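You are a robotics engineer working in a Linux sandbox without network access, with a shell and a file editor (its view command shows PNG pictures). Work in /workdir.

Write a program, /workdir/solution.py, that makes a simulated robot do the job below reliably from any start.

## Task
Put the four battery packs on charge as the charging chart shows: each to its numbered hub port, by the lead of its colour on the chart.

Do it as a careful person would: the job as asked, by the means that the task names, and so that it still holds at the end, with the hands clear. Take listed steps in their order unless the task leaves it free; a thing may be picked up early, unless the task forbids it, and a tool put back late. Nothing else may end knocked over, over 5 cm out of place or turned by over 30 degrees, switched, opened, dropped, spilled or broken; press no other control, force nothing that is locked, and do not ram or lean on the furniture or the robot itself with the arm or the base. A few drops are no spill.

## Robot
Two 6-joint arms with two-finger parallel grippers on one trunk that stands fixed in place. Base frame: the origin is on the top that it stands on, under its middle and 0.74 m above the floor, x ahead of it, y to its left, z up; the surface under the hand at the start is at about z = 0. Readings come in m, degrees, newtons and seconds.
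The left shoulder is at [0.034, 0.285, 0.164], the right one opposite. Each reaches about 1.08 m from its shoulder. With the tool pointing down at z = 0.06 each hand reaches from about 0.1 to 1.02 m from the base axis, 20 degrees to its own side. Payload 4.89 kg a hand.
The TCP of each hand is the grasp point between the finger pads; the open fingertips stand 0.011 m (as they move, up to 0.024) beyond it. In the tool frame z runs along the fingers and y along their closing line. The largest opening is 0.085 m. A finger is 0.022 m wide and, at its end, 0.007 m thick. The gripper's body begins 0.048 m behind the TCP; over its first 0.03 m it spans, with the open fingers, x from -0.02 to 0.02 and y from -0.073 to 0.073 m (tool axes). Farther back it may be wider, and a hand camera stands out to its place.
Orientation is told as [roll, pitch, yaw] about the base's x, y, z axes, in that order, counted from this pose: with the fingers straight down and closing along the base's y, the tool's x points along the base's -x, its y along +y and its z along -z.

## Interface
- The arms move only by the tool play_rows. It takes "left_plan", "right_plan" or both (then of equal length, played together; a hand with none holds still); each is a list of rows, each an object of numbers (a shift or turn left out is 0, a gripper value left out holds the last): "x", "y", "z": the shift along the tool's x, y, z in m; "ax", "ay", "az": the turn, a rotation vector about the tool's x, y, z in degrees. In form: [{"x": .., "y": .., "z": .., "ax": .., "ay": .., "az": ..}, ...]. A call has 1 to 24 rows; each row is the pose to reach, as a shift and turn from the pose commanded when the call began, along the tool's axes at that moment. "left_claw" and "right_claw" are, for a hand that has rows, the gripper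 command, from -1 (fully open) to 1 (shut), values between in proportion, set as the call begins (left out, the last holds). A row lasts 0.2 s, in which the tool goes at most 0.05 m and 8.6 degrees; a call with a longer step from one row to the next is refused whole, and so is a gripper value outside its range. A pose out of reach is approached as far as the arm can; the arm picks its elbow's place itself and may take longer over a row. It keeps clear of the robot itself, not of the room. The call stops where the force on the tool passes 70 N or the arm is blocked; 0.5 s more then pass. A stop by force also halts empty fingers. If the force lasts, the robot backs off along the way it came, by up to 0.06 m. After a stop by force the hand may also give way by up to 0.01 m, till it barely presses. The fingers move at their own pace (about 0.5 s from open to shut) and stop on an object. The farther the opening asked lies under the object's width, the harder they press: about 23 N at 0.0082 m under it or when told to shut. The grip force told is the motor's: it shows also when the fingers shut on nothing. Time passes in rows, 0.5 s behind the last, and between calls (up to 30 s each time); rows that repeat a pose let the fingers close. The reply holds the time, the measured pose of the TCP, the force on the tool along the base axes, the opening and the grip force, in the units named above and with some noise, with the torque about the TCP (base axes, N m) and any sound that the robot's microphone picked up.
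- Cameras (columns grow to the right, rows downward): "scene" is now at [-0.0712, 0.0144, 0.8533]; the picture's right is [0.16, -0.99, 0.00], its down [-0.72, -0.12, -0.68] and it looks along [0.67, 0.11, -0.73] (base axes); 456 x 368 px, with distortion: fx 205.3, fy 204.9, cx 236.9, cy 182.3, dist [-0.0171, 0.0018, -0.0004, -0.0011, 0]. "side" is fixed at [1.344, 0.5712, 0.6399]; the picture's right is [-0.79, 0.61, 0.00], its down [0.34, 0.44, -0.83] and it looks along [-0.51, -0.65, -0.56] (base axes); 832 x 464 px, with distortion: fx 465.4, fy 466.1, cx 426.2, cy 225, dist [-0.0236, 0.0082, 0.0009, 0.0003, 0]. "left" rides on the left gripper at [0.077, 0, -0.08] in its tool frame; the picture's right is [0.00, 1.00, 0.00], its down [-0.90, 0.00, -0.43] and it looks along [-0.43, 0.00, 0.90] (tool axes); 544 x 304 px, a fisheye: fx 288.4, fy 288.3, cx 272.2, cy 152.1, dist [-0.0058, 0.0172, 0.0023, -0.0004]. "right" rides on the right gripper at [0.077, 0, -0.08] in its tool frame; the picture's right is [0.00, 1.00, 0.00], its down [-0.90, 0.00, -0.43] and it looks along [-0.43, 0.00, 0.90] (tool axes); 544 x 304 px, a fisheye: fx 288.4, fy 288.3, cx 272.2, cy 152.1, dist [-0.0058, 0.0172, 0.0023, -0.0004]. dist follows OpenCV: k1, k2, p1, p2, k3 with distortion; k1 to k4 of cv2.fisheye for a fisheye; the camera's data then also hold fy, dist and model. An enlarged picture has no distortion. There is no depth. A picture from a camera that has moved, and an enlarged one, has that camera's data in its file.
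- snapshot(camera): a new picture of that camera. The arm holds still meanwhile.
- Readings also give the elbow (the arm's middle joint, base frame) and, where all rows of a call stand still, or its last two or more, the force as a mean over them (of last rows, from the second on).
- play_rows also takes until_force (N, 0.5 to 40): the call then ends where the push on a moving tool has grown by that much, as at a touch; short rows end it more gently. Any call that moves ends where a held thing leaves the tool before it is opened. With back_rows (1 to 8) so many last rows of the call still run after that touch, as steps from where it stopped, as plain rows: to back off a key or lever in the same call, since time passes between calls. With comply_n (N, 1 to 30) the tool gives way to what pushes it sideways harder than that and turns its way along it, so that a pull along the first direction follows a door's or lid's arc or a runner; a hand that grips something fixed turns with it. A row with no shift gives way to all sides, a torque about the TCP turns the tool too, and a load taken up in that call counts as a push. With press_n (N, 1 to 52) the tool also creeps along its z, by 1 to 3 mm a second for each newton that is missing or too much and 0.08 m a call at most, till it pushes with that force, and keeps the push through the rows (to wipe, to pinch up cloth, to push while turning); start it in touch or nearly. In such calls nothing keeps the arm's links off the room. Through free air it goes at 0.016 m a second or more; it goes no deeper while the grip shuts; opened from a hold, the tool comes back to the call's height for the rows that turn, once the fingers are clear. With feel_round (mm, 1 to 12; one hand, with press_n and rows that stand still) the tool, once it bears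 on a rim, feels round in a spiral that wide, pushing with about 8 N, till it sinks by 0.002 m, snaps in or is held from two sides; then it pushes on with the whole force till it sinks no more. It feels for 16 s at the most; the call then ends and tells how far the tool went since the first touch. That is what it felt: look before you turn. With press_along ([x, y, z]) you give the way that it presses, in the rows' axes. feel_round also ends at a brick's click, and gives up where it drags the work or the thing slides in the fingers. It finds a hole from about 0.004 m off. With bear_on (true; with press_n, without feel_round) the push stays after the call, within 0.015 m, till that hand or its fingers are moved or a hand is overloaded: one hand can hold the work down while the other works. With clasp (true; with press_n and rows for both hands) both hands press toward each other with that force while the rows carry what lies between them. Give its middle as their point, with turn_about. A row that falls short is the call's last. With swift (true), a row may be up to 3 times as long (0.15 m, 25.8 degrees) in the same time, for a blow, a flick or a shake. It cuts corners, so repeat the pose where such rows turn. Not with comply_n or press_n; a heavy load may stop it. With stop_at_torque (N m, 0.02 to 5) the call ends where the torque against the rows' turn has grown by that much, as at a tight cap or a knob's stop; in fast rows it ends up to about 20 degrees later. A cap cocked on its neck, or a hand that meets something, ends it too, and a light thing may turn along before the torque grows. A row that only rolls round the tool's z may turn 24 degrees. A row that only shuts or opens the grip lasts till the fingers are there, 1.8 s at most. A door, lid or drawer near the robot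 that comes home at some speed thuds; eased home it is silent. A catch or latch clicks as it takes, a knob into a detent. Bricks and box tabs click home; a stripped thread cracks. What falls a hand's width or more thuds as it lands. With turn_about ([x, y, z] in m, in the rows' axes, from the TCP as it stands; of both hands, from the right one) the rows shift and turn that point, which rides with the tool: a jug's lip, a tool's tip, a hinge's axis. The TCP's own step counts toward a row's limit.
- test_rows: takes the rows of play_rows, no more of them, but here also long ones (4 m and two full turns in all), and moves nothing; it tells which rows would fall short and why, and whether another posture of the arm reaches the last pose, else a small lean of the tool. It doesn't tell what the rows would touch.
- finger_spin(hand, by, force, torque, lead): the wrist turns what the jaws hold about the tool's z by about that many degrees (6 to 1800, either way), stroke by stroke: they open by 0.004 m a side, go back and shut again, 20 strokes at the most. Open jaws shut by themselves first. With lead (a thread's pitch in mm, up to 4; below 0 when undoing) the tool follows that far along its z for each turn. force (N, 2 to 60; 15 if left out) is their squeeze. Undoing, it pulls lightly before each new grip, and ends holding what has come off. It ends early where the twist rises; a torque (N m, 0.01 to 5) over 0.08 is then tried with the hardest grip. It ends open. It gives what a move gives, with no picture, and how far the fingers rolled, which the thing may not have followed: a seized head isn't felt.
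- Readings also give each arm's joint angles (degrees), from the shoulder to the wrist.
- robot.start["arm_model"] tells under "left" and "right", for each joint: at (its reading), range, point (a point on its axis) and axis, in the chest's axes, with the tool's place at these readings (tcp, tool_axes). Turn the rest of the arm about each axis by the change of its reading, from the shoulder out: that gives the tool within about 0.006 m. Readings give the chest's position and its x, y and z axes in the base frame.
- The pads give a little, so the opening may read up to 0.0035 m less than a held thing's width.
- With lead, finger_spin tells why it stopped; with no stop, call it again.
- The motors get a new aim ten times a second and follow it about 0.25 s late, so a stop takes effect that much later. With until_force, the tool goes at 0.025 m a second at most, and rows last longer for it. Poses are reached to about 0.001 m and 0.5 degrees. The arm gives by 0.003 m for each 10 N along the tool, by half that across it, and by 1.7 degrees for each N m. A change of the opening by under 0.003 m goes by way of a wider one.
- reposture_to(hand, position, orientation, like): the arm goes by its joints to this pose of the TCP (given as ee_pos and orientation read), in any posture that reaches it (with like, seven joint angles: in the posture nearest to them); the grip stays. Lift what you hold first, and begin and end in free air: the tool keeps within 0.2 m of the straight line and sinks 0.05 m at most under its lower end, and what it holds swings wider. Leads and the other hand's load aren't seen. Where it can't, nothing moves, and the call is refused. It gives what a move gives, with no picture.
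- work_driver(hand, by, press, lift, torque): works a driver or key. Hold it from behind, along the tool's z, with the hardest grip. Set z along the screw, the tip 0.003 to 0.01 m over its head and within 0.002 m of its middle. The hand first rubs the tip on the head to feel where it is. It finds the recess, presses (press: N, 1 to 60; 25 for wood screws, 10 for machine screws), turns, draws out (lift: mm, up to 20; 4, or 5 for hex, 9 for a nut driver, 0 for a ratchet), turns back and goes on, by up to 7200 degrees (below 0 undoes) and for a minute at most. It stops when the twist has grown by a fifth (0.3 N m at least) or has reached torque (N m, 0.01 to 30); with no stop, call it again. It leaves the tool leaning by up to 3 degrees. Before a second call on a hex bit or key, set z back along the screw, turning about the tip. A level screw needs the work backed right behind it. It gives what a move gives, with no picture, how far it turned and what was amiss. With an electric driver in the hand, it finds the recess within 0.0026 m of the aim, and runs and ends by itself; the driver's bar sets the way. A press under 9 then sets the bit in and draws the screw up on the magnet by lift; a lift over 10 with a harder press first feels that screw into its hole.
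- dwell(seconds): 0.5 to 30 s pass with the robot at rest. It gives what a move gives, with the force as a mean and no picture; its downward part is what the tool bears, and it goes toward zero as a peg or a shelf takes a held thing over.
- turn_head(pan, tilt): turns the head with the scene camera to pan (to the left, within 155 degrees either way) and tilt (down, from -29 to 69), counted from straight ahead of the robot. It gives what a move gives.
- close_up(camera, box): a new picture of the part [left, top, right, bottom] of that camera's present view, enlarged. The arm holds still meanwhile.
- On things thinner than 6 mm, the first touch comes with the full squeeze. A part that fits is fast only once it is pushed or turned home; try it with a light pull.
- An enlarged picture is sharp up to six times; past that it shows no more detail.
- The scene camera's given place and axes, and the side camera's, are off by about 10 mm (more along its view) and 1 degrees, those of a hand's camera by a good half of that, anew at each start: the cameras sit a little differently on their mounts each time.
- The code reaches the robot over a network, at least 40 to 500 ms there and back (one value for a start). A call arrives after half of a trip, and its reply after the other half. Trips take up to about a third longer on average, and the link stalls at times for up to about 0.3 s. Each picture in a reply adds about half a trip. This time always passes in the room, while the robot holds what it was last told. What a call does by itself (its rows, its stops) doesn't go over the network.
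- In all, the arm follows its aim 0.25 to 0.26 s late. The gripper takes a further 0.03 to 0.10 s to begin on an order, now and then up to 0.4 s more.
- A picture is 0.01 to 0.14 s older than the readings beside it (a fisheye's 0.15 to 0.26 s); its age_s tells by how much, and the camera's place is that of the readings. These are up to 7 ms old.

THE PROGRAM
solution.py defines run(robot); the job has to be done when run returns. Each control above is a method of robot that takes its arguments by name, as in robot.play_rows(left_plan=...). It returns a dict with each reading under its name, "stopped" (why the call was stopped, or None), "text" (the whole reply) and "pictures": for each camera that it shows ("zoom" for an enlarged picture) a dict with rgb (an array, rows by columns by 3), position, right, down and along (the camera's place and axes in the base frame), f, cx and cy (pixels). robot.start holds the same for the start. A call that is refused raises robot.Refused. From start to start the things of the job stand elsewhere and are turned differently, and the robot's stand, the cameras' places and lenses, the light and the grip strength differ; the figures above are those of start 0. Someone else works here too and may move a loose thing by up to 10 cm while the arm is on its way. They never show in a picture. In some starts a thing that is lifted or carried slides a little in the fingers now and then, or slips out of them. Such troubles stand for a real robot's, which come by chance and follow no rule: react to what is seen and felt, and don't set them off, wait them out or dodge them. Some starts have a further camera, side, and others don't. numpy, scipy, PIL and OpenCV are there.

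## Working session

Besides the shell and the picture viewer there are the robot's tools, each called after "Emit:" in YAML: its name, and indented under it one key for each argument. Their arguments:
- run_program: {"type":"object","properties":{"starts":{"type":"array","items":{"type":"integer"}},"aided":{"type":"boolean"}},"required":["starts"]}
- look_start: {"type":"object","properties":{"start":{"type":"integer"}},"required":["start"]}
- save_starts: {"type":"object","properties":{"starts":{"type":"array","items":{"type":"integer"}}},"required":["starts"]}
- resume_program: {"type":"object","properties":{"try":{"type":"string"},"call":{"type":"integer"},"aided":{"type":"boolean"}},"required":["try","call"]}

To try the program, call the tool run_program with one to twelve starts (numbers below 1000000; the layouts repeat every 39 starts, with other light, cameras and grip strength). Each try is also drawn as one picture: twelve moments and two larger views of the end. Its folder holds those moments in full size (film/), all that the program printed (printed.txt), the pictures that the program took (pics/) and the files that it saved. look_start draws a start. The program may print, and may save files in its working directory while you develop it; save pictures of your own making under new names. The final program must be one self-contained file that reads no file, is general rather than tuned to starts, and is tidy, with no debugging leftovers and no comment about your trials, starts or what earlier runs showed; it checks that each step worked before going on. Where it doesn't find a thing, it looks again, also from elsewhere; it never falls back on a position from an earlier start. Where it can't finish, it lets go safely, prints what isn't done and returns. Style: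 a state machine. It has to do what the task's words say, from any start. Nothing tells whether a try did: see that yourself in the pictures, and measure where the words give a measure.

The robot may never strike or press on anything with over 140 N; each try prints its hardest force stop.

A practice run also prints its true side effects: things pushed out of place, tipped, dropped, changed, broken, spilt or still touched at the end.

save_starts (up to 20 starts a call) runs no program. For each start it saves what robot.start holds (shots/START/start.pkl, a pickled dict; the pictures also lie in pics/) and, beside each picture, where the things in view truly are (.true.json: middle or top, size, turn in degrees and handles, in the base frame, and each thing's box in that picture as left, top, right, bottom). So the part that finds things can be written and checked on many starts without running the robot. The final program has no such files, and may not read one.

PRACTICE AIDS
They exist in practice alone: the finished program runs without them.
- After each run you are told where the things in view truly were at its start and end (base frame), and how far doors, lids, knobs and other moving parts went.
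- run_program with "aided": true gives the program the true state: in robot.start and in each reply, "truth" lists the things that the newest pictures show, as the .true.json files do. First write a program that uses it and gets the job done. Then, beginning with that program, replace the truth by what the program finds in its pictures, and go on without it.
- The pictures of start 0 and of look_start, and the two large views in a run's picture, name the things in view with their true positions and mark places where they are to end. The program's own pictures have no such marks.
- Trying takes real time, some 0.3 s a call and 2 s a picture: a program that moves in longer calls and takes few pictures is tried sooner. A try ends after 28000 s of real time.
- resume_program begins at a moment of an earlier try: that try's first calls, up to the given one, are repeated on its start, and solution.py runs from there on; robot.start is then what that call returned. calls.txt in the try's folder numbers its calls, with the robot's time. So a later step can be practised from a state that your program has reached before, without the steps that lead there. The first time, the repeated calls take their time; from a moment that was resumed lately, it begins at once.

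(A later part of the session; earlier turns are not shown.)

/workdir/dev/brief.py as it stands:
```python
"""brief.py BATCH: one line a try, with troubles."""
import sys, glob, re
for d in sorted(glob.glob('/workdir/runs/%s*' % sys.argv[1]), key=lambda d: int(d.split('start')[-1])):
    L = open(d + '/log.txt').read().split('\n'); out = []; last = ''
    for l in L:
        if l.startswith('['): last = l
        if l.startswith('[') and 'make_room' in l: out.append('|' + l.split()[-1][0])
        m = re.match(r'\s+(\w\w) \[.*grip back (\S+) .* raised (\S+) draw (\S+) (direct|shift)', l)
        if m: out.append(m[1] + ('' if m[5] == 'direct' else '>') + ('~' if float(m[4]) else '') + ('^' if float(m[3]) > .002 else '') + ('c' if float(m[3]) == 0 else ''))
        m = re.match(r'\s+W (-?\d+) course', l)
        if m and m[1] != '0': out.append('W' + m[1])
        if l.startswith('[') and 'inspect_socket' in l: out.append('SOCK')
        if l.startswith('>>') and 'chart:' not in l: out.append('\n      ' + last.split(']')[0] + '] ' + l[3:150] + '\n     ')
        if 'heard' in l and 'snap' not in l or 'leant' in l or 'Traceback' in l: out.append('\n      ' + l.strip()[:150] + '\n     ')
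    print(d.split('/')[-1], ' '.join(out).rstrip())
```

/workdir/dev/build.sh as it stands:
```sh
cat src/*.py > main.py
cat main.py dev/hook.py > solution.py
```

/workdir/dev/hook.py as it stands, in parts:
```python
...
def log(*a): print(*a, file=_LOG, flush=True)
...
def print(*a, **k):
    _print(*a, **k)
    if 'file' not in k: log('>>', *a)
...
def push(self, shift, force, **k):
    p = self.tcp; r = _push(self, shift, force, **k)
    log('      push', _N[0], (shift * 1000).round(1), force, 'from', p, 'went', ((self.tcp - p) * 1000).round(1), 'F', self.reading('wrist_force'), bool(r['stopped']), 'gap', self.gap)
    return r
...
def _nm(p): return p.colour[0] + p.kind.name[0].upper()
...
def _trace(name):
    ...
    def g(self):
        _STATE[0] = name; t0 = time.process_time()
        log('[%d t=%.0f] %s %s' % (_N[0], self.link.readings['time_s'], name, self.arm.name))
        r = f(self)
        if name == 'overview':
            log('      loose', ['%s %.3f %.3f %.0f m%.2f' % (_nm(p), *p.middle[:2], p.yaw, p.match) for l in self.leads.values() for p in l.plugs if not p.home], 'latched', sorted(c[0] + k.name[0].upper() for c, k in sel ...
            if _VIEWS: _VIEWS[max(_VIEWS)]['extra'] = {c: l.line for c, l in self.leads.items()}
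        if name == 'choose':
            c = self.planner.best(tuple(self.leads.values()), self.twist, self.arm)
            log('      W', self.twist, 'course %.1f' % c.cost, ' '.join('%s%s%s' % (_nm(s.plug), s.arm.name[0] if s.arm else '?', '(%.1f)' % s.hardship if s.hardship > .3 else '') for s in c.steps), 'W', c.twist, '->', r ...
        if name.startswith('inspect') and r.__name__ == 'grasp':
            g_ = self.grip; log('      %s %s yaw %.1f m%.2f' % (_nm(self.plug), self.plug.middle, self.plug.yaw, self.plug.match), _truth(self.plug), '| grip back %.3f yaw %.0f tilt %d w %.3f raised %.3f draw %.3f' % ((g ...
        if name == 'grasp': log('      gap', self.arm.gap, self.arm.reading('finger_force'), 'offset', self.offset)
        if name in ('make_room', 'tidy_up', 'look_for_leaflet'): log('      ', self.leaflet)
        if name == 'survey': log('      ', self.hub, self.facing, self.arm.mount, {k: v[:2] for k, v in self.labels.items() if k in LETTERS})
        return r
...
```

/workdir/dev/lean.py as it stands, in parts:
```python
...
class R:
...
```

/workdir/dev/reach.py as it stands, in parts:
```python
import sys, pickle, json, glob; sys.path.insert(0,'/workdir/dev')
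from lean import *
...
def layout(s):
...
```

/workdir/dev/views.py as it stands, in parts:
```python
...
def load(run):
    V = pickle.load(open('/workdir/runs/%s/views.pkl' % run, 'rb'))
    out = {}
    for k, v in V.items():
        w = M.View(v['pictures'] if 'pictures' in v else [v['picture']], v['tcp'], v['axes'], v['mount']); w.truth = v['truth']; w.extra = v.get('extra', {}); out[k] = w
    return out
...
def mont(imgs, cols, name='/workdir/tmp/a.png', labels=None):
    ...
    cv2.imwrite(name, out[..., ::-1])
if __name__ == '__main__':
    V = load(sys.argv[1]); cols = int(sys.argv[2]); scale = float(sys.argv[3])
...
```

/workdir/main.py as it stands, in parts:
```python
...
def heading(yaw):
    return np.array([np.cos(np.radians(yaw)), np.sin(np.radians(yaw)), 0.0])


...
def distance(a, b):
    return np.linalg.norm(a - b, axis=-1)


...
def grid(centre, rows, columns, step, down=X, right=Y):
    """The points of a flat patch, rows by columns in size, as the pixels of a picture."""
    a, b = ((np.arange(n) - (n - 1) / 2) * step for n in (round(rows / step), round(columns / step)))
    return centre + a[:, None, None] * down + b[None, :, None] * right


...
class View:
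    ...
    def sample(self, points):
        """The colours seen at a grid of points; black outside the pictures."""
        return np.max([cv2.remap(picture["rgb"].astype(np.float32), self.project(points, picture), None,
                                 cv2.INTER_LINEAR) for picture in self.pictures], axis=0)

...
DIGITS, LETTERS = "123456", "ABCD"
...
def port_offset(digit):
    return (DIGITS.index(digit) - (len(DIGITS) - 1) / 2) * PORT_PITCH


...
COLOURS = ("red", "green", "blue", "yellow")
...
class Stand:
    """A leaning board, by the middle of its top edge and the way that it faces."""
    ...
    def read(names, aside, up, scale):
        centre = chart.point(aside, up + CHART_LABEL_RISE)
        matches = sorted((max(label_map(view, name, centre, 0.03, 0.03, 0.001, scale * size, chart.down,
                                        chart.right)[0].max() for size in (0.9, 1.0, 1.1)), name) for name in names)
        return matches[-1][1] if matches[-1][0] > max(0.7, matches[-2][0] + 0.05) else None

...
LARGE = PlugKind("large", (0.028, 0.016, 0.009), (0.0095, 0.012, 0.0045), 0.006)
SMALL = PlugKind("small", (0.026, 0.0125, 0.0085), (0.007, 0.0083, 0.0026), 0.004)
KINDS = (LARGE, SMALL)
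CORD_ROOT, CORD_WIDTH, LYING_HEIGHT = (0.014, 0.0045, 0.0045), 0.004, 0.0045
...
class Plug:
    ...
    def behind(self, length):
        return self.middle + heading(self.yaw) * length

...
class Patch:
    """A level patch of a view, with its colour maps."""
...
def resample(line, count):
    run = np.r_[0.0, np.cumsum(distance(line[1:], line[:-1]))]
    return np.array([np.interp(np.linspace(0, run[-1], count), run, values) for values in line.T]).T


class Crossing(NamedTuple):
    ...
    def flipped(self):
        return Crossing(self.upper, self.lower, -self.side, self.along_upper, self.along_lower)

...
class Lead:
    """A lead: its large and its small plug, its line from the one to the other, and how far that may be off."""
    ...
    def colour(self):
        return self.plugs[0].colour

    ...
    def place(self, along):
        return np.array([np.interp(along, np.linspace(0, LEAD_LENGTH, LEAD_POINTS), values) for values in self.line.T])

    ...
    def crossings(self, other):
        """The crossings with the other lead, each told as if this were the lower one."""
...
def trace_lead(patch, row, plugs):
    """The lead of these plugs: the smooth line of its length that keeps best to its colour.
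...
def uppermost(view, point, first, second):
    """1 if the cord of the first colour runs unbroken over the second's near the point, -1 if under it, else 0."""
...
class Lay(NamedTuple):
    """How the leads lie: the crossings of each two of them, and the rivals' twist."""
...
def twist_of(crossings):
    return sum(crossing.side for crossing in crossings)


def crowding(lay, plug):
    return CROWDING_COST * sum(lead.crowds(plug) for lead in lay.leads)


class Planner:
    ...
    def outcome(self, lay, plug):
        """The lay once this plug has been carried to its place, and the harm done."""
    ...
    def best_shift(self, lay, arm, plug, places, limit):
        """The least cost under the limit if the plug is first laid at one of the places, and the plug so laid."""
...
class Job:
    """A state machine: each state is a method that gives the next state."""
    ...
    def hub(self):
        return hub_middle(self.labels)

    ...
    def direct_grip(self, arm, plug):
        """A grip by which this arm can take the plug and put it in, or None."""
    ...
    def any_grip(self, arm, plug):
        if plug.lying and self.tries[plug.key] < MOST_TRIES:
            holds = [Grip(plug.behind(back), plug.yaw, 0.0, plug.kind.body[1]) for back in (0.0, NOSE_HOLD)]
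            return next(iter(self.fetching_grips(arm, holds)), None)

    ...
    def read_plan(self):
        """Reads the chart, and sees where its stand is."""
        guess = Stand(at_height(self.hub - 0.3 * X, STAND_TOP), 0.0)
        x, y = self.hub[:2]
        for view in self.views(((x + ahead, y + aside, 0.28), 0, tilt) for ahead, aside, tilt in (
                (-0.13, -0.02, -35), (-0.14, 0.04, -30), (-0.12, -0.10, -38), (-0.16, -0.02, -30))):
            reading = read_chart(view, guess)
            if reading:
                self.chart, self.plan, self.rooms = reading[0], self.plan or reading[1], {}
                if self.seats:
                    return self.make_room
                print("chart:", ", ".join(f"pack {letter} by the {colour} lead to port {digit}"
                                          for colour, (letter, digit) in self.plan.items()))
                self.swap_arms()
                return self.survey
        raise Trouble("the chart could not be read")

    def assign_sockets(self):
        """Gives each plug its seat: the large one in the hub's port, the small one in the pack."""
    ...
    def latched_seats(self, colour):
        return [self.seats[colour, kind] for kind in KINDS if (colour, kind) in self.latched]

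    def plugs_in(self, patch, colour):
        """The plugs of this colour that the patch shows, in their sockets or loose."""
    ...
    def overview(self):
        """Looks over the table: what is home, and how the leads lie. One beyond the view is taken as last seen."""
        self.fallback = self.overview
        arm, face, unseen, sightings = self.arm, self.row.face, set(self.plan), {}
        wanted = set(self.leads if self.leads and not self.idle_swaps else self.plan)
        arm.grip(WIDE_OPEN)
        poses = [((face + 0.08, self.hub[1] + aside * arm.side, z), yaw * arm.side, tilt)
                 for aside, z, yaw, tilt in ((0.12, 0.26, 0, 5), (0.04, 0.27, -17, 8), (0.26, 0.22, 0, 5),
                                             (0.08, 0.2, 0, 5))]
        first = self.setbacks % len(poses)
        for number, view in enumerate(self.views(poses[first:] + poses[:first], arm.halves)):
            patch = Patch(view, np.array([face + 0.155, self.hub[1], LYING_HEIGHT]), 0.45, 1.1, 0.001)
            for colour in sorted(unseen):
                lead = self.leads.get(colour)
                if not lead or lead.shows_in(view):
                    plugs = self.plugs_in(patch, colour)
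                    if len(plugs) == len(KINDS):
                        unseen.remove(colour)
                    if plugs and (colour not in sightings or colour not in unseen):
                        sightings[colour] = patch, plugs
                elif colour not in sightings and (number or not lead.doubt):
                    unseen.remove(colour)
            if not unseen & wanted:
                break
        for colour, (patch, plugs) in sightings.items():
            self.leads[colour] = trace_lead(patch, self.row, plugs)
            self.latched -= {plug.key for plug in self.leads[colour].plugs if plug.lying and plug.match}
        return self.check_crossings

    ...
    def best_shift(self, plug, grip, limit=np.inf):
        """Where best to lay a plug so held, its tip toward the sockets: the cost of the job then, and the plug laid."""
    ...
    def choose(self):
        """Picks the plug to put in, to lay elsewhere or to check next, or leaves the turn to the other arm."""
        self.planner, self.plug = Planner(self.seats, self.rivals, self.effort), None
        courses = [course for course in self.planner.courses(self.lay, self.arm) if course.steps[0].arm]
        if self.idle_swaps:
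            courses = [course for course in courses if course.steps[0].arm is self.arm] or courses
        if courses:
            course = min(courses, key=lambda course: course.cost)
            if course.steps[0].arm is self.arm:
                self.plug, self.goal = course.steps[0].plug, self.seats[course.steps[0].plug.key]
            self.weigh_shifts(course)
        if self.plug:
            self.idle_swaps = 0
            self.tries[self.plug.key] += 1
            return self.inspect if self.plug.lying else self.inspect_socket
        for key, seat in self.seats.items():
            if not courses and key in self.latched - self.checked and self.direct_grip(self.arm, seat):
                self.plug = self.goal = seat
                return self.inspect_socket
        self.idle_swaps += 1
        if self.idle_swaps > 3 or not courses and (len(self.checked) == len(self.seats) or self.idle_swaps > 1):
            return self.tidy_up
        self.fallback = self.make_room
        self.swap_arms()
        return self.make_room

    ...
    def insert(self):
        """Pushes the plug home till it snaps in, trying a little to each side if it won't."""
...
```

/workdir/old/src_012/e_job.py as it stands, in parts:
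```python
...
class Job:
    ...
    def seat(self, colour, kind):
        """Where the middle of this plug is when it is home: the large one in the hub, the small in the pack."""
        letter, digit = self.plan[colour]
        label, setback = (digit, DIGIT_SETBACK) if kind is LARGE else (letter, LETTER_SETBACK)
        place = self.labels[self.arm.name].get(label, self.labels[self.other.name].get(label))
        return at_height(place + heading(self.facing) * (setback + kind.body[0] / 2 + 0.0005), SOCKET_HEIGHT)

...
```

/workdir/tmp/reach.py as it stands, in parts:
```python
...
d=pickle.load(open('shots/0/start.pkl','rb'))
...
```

```bash
cd /workdir && python - <<'EOF'
import re
p='src/f_job.py'; s=open(p).read()
s=s.replace("""        for colour, (patch, plugs) in sightings.items():
            self.leads[colour] = trace_lead(patch, self.row, plugs)
""","""        for colour, (patch, plugs) in sightings.items():
            covered = [seat for seat in self.latched_seats(colour) if seat.key not in [plug.key for plug in plugs]]
            self.leads[colour] = trace_lead(patch, self.row, plugs + covered)
""")
open(p,'w').write(s)

p='dev/hook.py'; s=open(p).read()
s=s.replace("bool(r['stopped']), 'gap'","r, 'gap'")
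s=s.replace("""            c = self.planner.best(tuple(self.leads.values()), self.twist, self.arm)
            log('      W', self.twist, 'course""","""            c = self.planner.best(self.lay, self.arm)
            log('      X', [('%s/%s%+d@%.2f,%.2f' % (x.upper[0], x.lower[0], x.side, x.along_upper, x.along_lower)) for p in self.lay.crossings for x in p])
            log('      W', self.lay.twist, 'course""")
s=s.replace("""        if name.startswith('inspect') and r.__name__ == 'grasp':
            g_""","""        if name == 'inspect_socket' and r.__name__ == 'grasp': log('      RESEAT', _nm(self.plug))
        if name.startswith('inspect') and r.__name__ == 'grasp':
            g_""")
open(p,'w').write(s)

p='dev/brief.py'; s=open(p).read()
s=s.replace("if l.startswith('[') and 'inspect_socket' in l: out.append('SOCK')","if 'RESEAT' in l: out.append('RESEAT')\n        if l.startswith('[') and 'inspect_socket' in l: out.append('.')")
open(p,'w').write(s)
EOF
sh dev/build.sh
cat > tmp/t_plan.py <<'EOF'
import sys, time, itertools; sys.path.insert(0,'/workdir/dev')
from views import *
from main import *
from lean import R
from reach import layout
np.set_printoptions(precision=3, suppress=True)
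def nm(p): return p.colour[0] + p.kind.name[0].upper()
def ushape(a, b):
    t = np.linspace(0, 1, 60)[:, None] 
    best = None
    for k in np.arange(.05, .25, .004):
        p, q = a.behind(k), b.behind(k); r = distance(p, q) * .62
        c = (1 - t) ** 3 * p + 3 * t * (1 - t) ** 2 * (p + r * heading(a.yaw)) + 3 * t * t * (1 - t) * (q + r * heading(b.yaw)) + t ** 3 * q
        c = np.vstack([a.middle, c, b.middle]); e = abs(distance(c[1:], c[:-1]).sum() - .475)
        if best is None or e < best[0]: best = e, c
    return Lead((replace(a, match=.9), replace(b, match=.9)), resample(best[1], 25))
def job(s):
    hy, chart, plugs = layout(s); j = Job(R(s)); j.chart = chart
    j.leaflet = Stand(np.array([.235, hy, .262]), 180.)
    j.labels = {d: np.array([.71, hy + port_offset(d), .06]) for d in DIGITS}
    j.labels.update({l: np.array([.6955, hy + o, .041]) for l, o in zip('ABCD', (-.31, -.2, .2, .31))})
    j.plan = dict(green=('A', '2'), red=('B', '4'), yellow=('C', '3'), blue=('D', '6'))
    def swap(): j.arm, j.other = j.other, j.arm
    j.swap_arms = swap; swap(); j.assign_sockets()
    j.leads = {c: ushape(plugs[c, LARGE], plugs[c, SMALL]) for c in COLOURS if (c, LARGE) in plugs and (c, SMALL) in plugs}
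    return j
def draw(j):
    im = np.full((190, 500, 3), 200, np.uint8); col = dict(red=(220, 30, 30), green=(20, 150, 50), blue=(30, 60, 220), yellow=(230, 190, 0))
    px = lambda c: np.int32(((c - [.72, j.hub[1] - .5, 0]) / .002)[:, 1::-1]).copy()
    for c, l in j.leads.items():
        cv2.polylines(im, [px(l.line)], False, col[c], 2)
        for p in l.plugs: cv2.polylines(im, [px(np.array([p.behind(-.012), p.behind(.012)]))], False, col[c], 7 if p.kind is LARGE else 5)
    for pr in j.lay.crossings:
        for x in pr: cv2.circle(im, tuple(map(int, px(j.leads[x.upper].place(x.along_upper)[None])[0])), 4, col[x.upper], -1)
    return im
def play(j, ims, lab, s, worst):
    out = []
    for n in range(24):
        t = time.time(); st = j.choose().__name__; worst.append(time.time() - t)
        if st in ('tidy_up', 'inspect_socket'): break
        if st == 'make_room': out.append('|'); continue
        cr = crowding(j.lay, j.plug); goal = j.goal
        if goal.home and (cr > 2 or not j.direct_grip(j.arm, j.plug)): goal = j.best_shift(j.plug, j.any_grip(j.arm, j.plug))[1]
        ims.append(draw(j)); lab.append('%d %s' % (s, nm(j.plug)))
        lay, harm = j.planner.outcome(j.lay, goal)
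        j.leads = {l.colour: replace(l, doubt=0.0) if l.doubt else l for l in lay.leads}; j.setbacks = 0
        j.lay = Lay(tuple(j.leads.values()), lay.crossings, lay.twist)
        if goal.home: j.latched.add(goal.key)
        out.append(nm(j.plug) + ('' if goal.home else '>') + ('(%.1f)' % (cr + harm) if cr + harm > .5 else ''))
    ims.append(draw(j)); lab.append('end')
    return out
if __name__ == '__main__':
    ims = []; lab = []
    for s in map(int, sys.argv[1].split(',')):
        j = job(s)
        if len(j.leads) < 4: print(s, 'incomplete'); continue
        X0 = [a.crossings(b) for a, b in combinations(j.leads.values(), 2)]; n = sum(map(len, X0))
        for flips in list(itertools.product((0, 1), repeat=n))[:int(sys.argv[2]) if len(sys.argv) > 2 else 8]:
            j = job(s); it = iter(flips); t0 = time.time(); worst = []
            pairs = tuple(frozenset(x.flipped() if next(it) else x for x in xs) for xs in X0)
            tw = sum(twist_of(p) for p, (a, b) in zip(pairs, combinations(j.leads, 2)) if {a, b} == j.rivals)
            j.lay = Lay(tuple(j.leads.values()), pairs, tw)
            head = ' '.join('%s/%s' % (x.upper[0], x.lower[0]) for p in pairs for x in p) + ' W%+d:' % tw
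            out = play(j, ims, lab, s, worst)
            print(s, head, ' '.join(out), 'W%+d' % j.lay.twist, '%.0fs worst %.1f' % (time.time() - t0, max(worst)), flush=True)
    mont(ims[:48], 4, labels=lab)
EOF
export OMP_NUM_THREADS=1 OPENBLAS_NUM_THREADS=1; timeout 500 python tmp/t_plan.py 0,28,30
```

```text
0  W+0: gL gS bL rL(0.6) rS(1.1) | yL yS> bS yS W+0 9s worst 3.2
28 b/g b/g W+0: bL gL gS rL rS(1.1) | bS> yL yS bS(2.3) W+0 17s worst 10.3
28 b/g g/b W-2: bL>(0.9) gL gS bL rL rS(1.1) | bS> yL yS bS(2.3) W+0 49s worst 17.5
28 b/g g/b W+2: gL>(0.5) bL> rL rS | yL> bS | gL bL gS(1.2) | yL(0.5) yS(1.2) W+0 55s worst 18.1
28 g/b g/b W+0: gL gS bL rL rS(1.1) | bS> yL yS bS(2.3) W+0 25s worst 14.9
30 y/b y/b W+0: gL rL rS gS(2.3) | yL yS bS bL W+0 18s worst 10.5
30 b/y y/b W+0: gL rL rS gS(2.3) bL(5.3) | yL yS bS W+0 24s worst 12.8
30 y/b b/y W+0: gL rL rS gS(2.3) bL(5.2) | yL yS bS W+0 22s worst 11.9
30 b/y b/y W+0: gL rL rS bL gS(2.3) | yL yS bS W+0 32s worst 18.0
```

View /workdir/tmp/a.png

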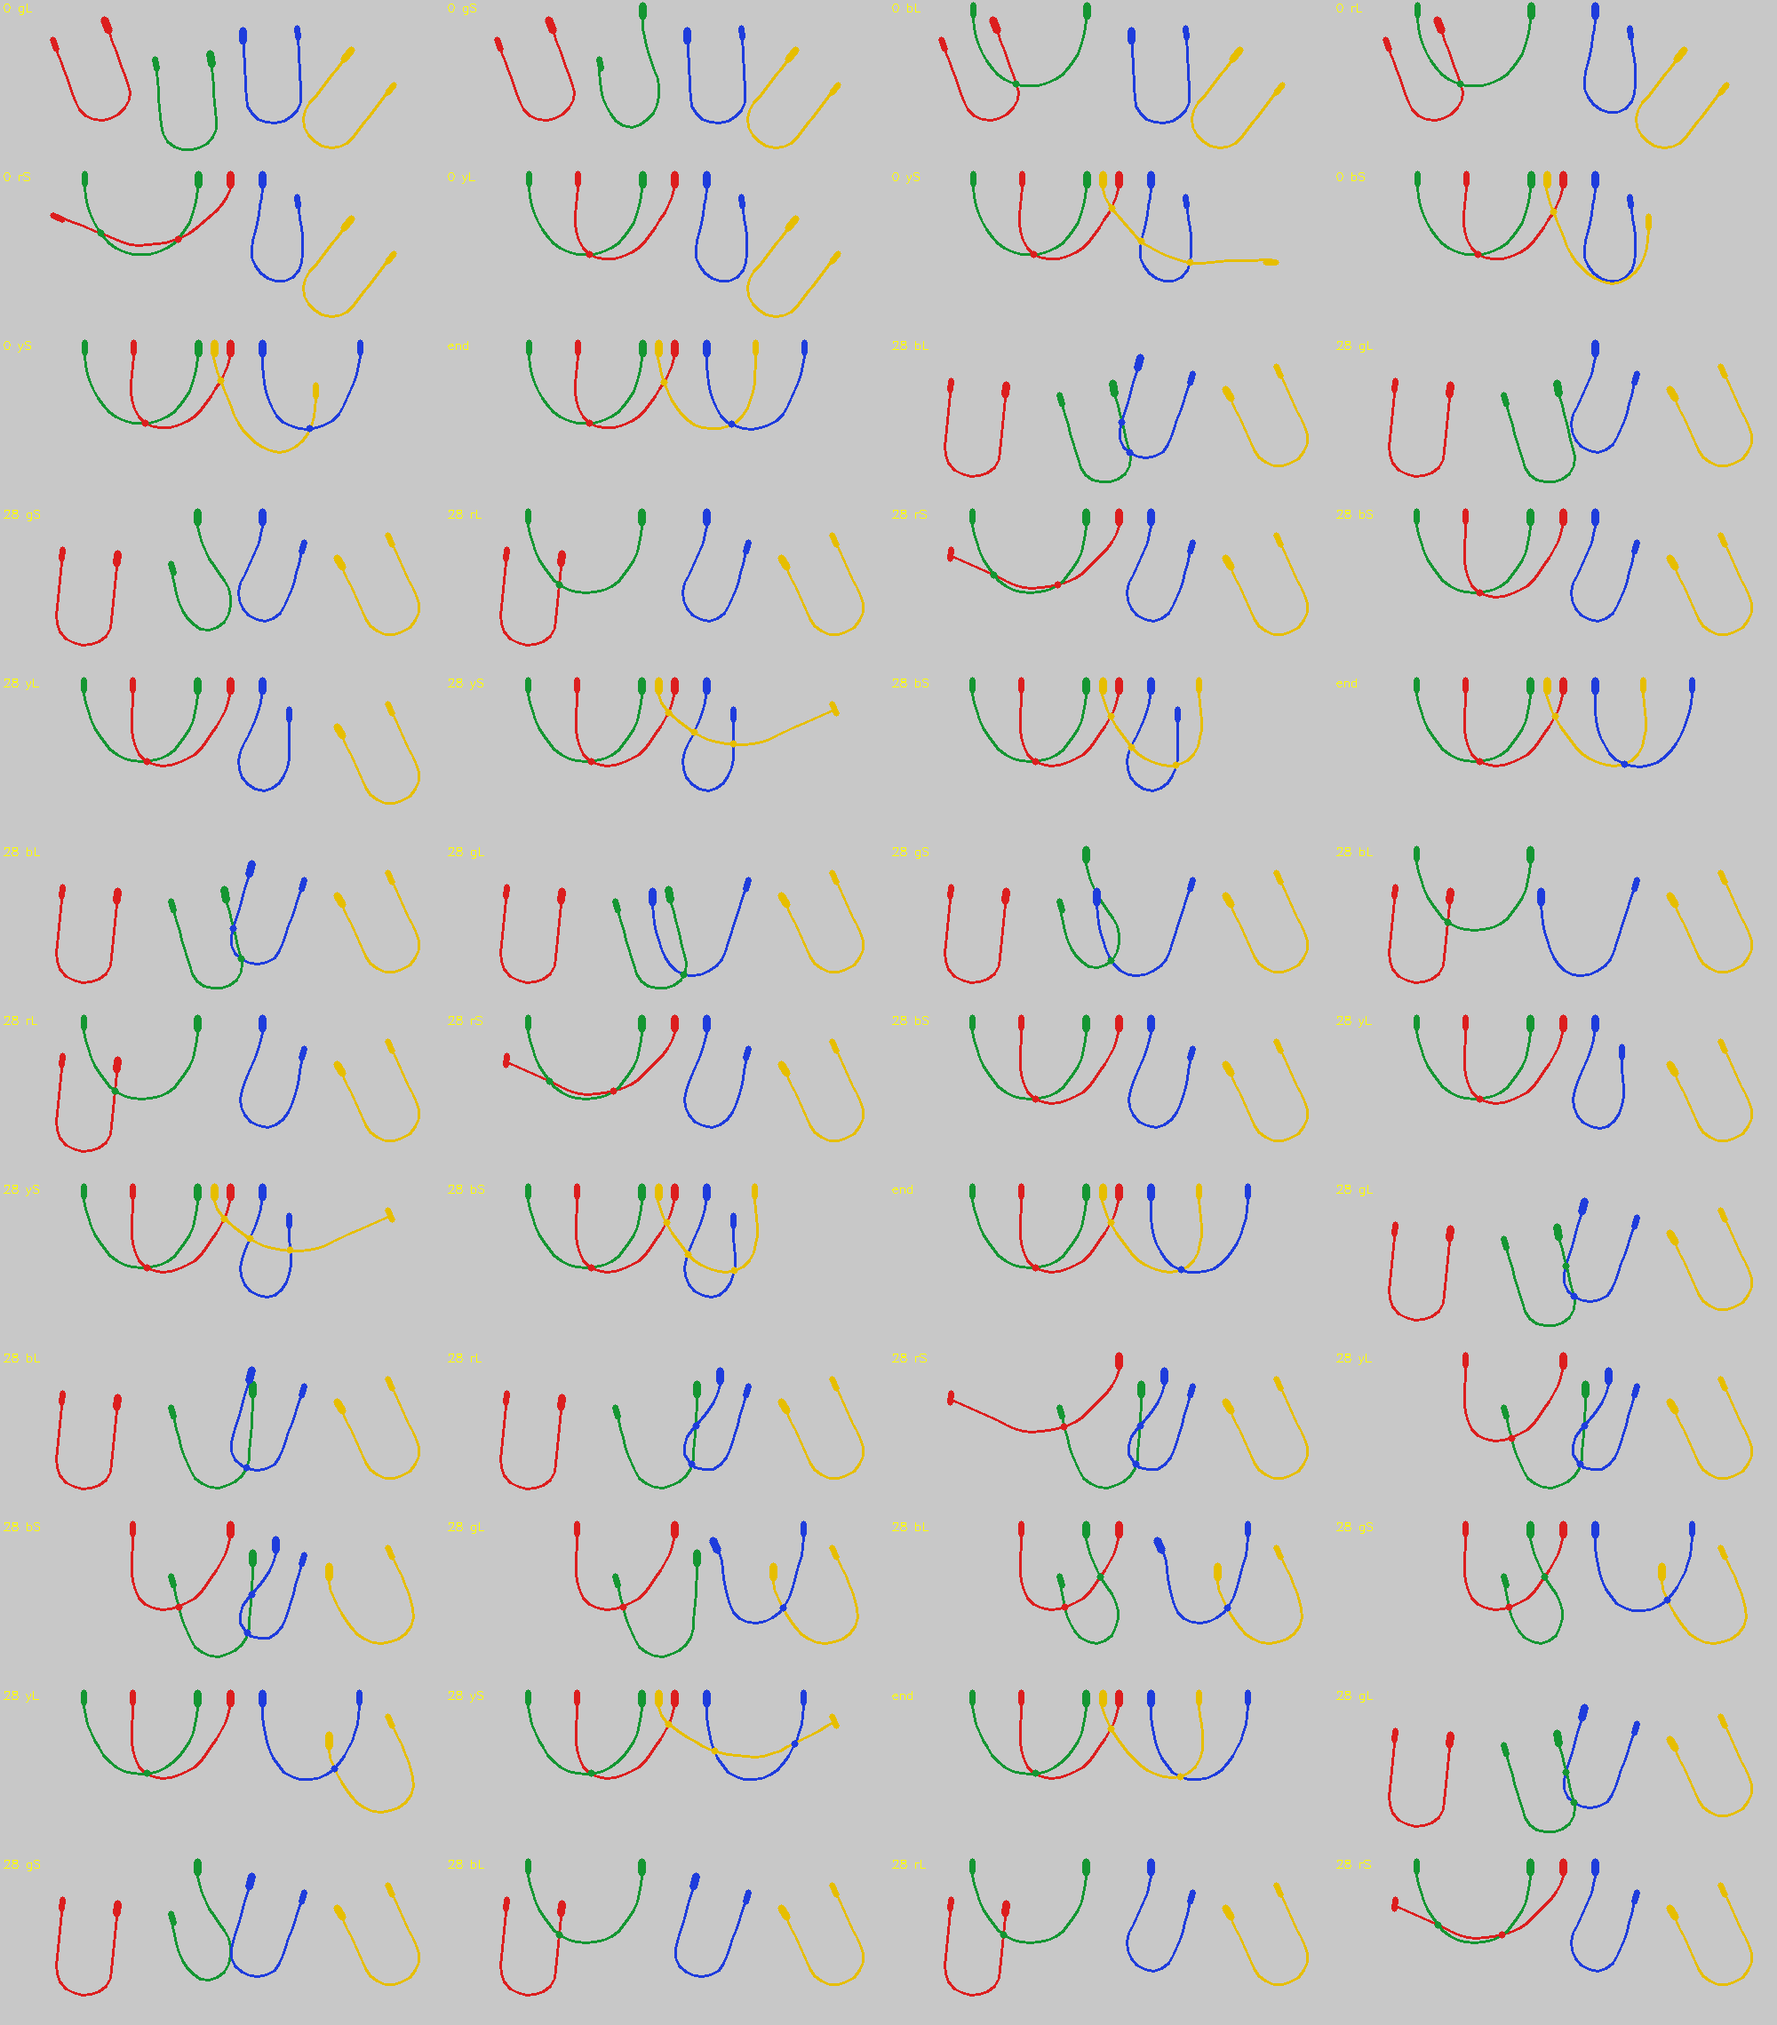

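```bash
cd /workdir && export OMP_NUM_THREADS=1 OPENBLAS_NUM_THREADS=1; python - <<'EOF'
import sys; sys.path.insert(0,'dev')
from views import *
from main import *
ims=[];lab=[]
for run in ('019_start30','019_start31','019_start28','019_start14'):
    V=load(run); k=[k for k in V if 'overview' in k][0]; v=V[k]
    P = grid(np.array([.895, -.04, .0045]), .37, 1.0, .001); ims.append(v.sample(P)); lab.append(run+k)
mont(ims,2,name='tmp/b.png',labels=lab)
EOF
```

```text
(no output)
```

View /workdir/tmp/b.png

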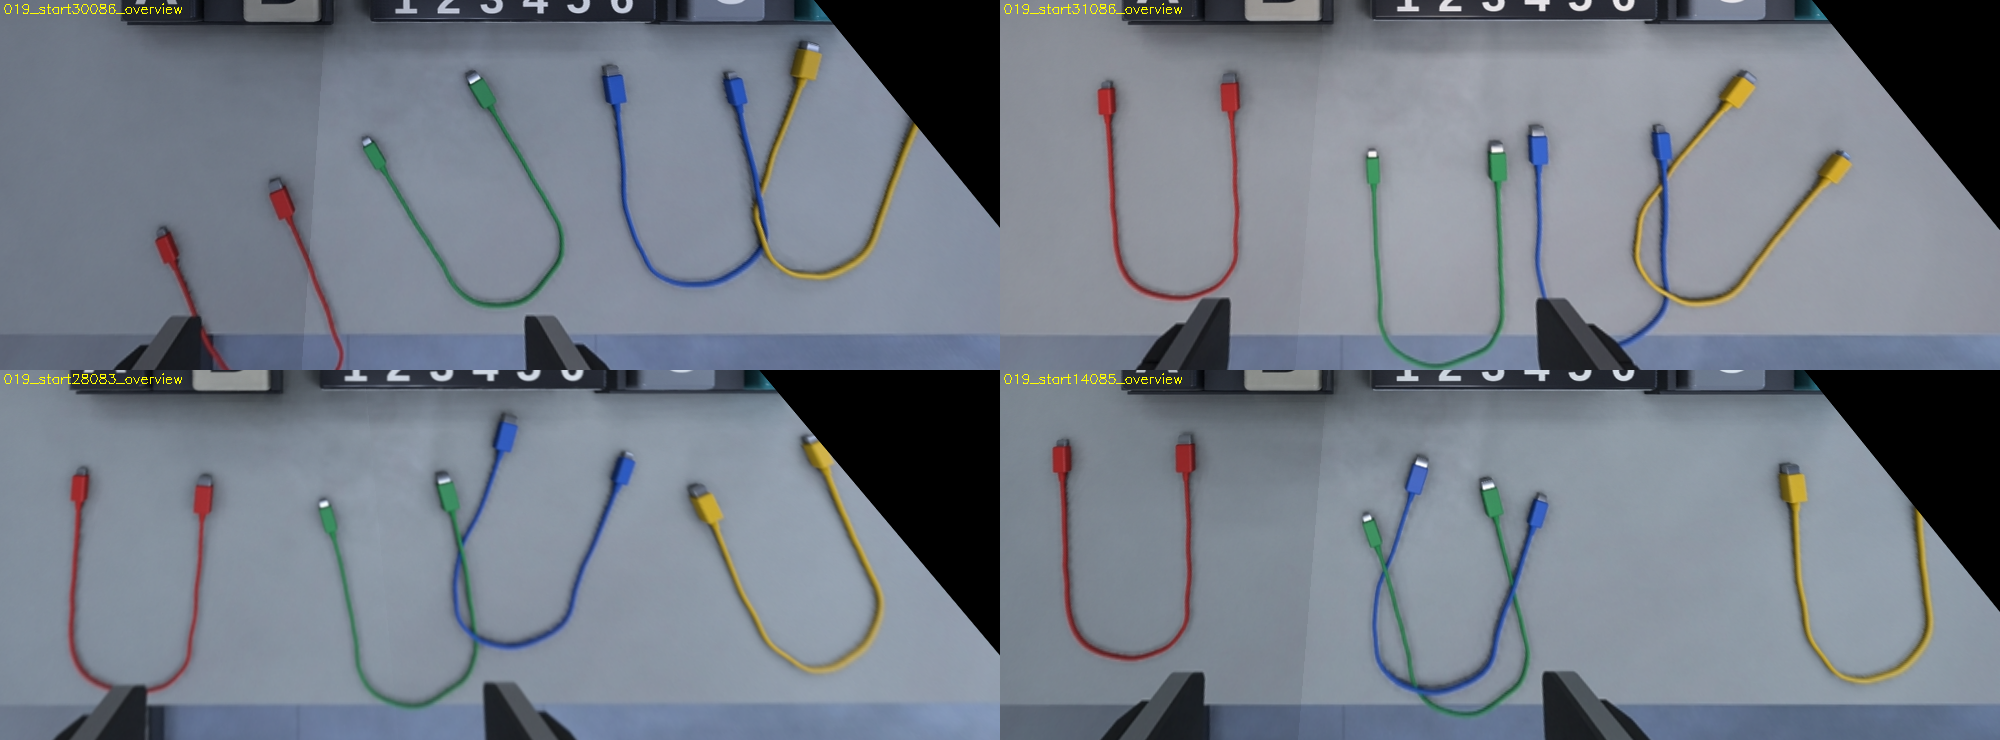

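```bash
cd /workdir && export OMP_NUM_THREADS=1 OPENBLAS_NUM_THREADS=1; cat > tmp/t_real.py <<'EOF'
"""t_real.py RUN key [latched..]: trace the leads in a stored overview and play the planner from there"""
import sys; sys.path.insert(0,'/workdir/tmp')
from t_plan import *
def real(run, key, latched=()):
    s = int(run.split('start')[1]); V = load(run); v = [V[k] for k in V if k.startswith(key)][0]; j = job(s); guess = j.leads; j.leads = {}
    j.latched = {(c, k) for c in COLOURS for k in KINDS if c[0] + k.name[0].upper() in latched}; j.offered = set(j.latched)
    patch = Patch(v, np.array([j.row.face + 0.155, j.hub[1], LYING_HEIGHT]), 0.45, 1.1, 0.001)
    for c in sorted(j.plan):
        plugs = j.plugs_in(patch, c); cov = [seat for seat in j.latched_seats(c) if seat.key not in [p.key for p in plugs]]
        if len(plugs) < 2 and not latched and c in guess: j.leads[c] = guess[c]
        elif plugs: j.leads[c] = trace_lead(patch, j.row, plugs + cov)
    pairs = []; tw = 0
    for a, b in combinations(j.leads.values(), 2):
        xs = []
        for x in a.crossings(b):
            top = uppermost(v, a.place(x.along_lower), x.upper, x.lower)
            if top: xs.append(x if top > 0 else x.flipped())
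            else: print('  unknown', x)
        pairs.append(frozenset(xs)); tw += twist_of(xs) if {a.colour, b.colour} == j.rivals else 0
    j.lay = Lay(tuple(j.leads.values()), tuple(pairs), tw)
    return j, v
if __name__ == '__main__':
    ims = []; lab = []
    for run in sys.argv[1:]:
        V = load(run); key = [k for k in V if 'overview' in k][0]
        j, v = real(run, key); worst = []; t0 = time.time()
        head = ' '.join('%s/%s@%.2f,%.2f' % (x.upper[0], x.lower[0], x.along_upper, x.along_lower) for p in j.lay.crossings for x in p) + ' W%+d:' % j.lay.twist
        out = play(j, ims, lab, int(run.split('start')[1]), worst)
        print(run, head, '\n    ', ' '.join(out), 'W%+d' % j.lay.twist, '%.0fs worst %.1f' % (time.time() - t0, max(worst)), flush=True)
    mont(ims[:48], 4, labels=lab)
EOF
timeout 550 python tmp/t_real.py 019_start30 019_start31 019_start28 019_start14
```

```text
  unknown Crossing(lower='blue', upper='yellow', side=1, along_lower=np.float64(0.34376103113793166), along_upper=np.float64(0.16092482889893797))
019_start30 y/b@0.18,0.33 W+0: 
     gL rL rS gS(2.3) | yL yS bS bL W+0 20s worst 11.1
019_start31 b/y@0.44,0.11 y/b@0.24,0.32 W+0: 
     gL> bL> gL gS rL rS(1.2) | yL>(0.5) bS(1.8) yL yS bL W+0 52s worst 18.3
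019_start28 b/g@0.21,0.14 g/b@0.06,0.12 W+2: 
     gL>(0.6) bL> rL rS | yL> bS | gL bL gS(1.2) | yL(0.5) yS(1.2) W+0 74s worst 27.5
019_start14 b/g@0.24,0.31 b/g@0.40,0.09 g/b@0.43,0.10 W-1: 
     gS>(3.2) rL> | yL> bS(0.7) | bL gS rL gL rS(0.7) | yL yS W+0 139s worst 43.5
```

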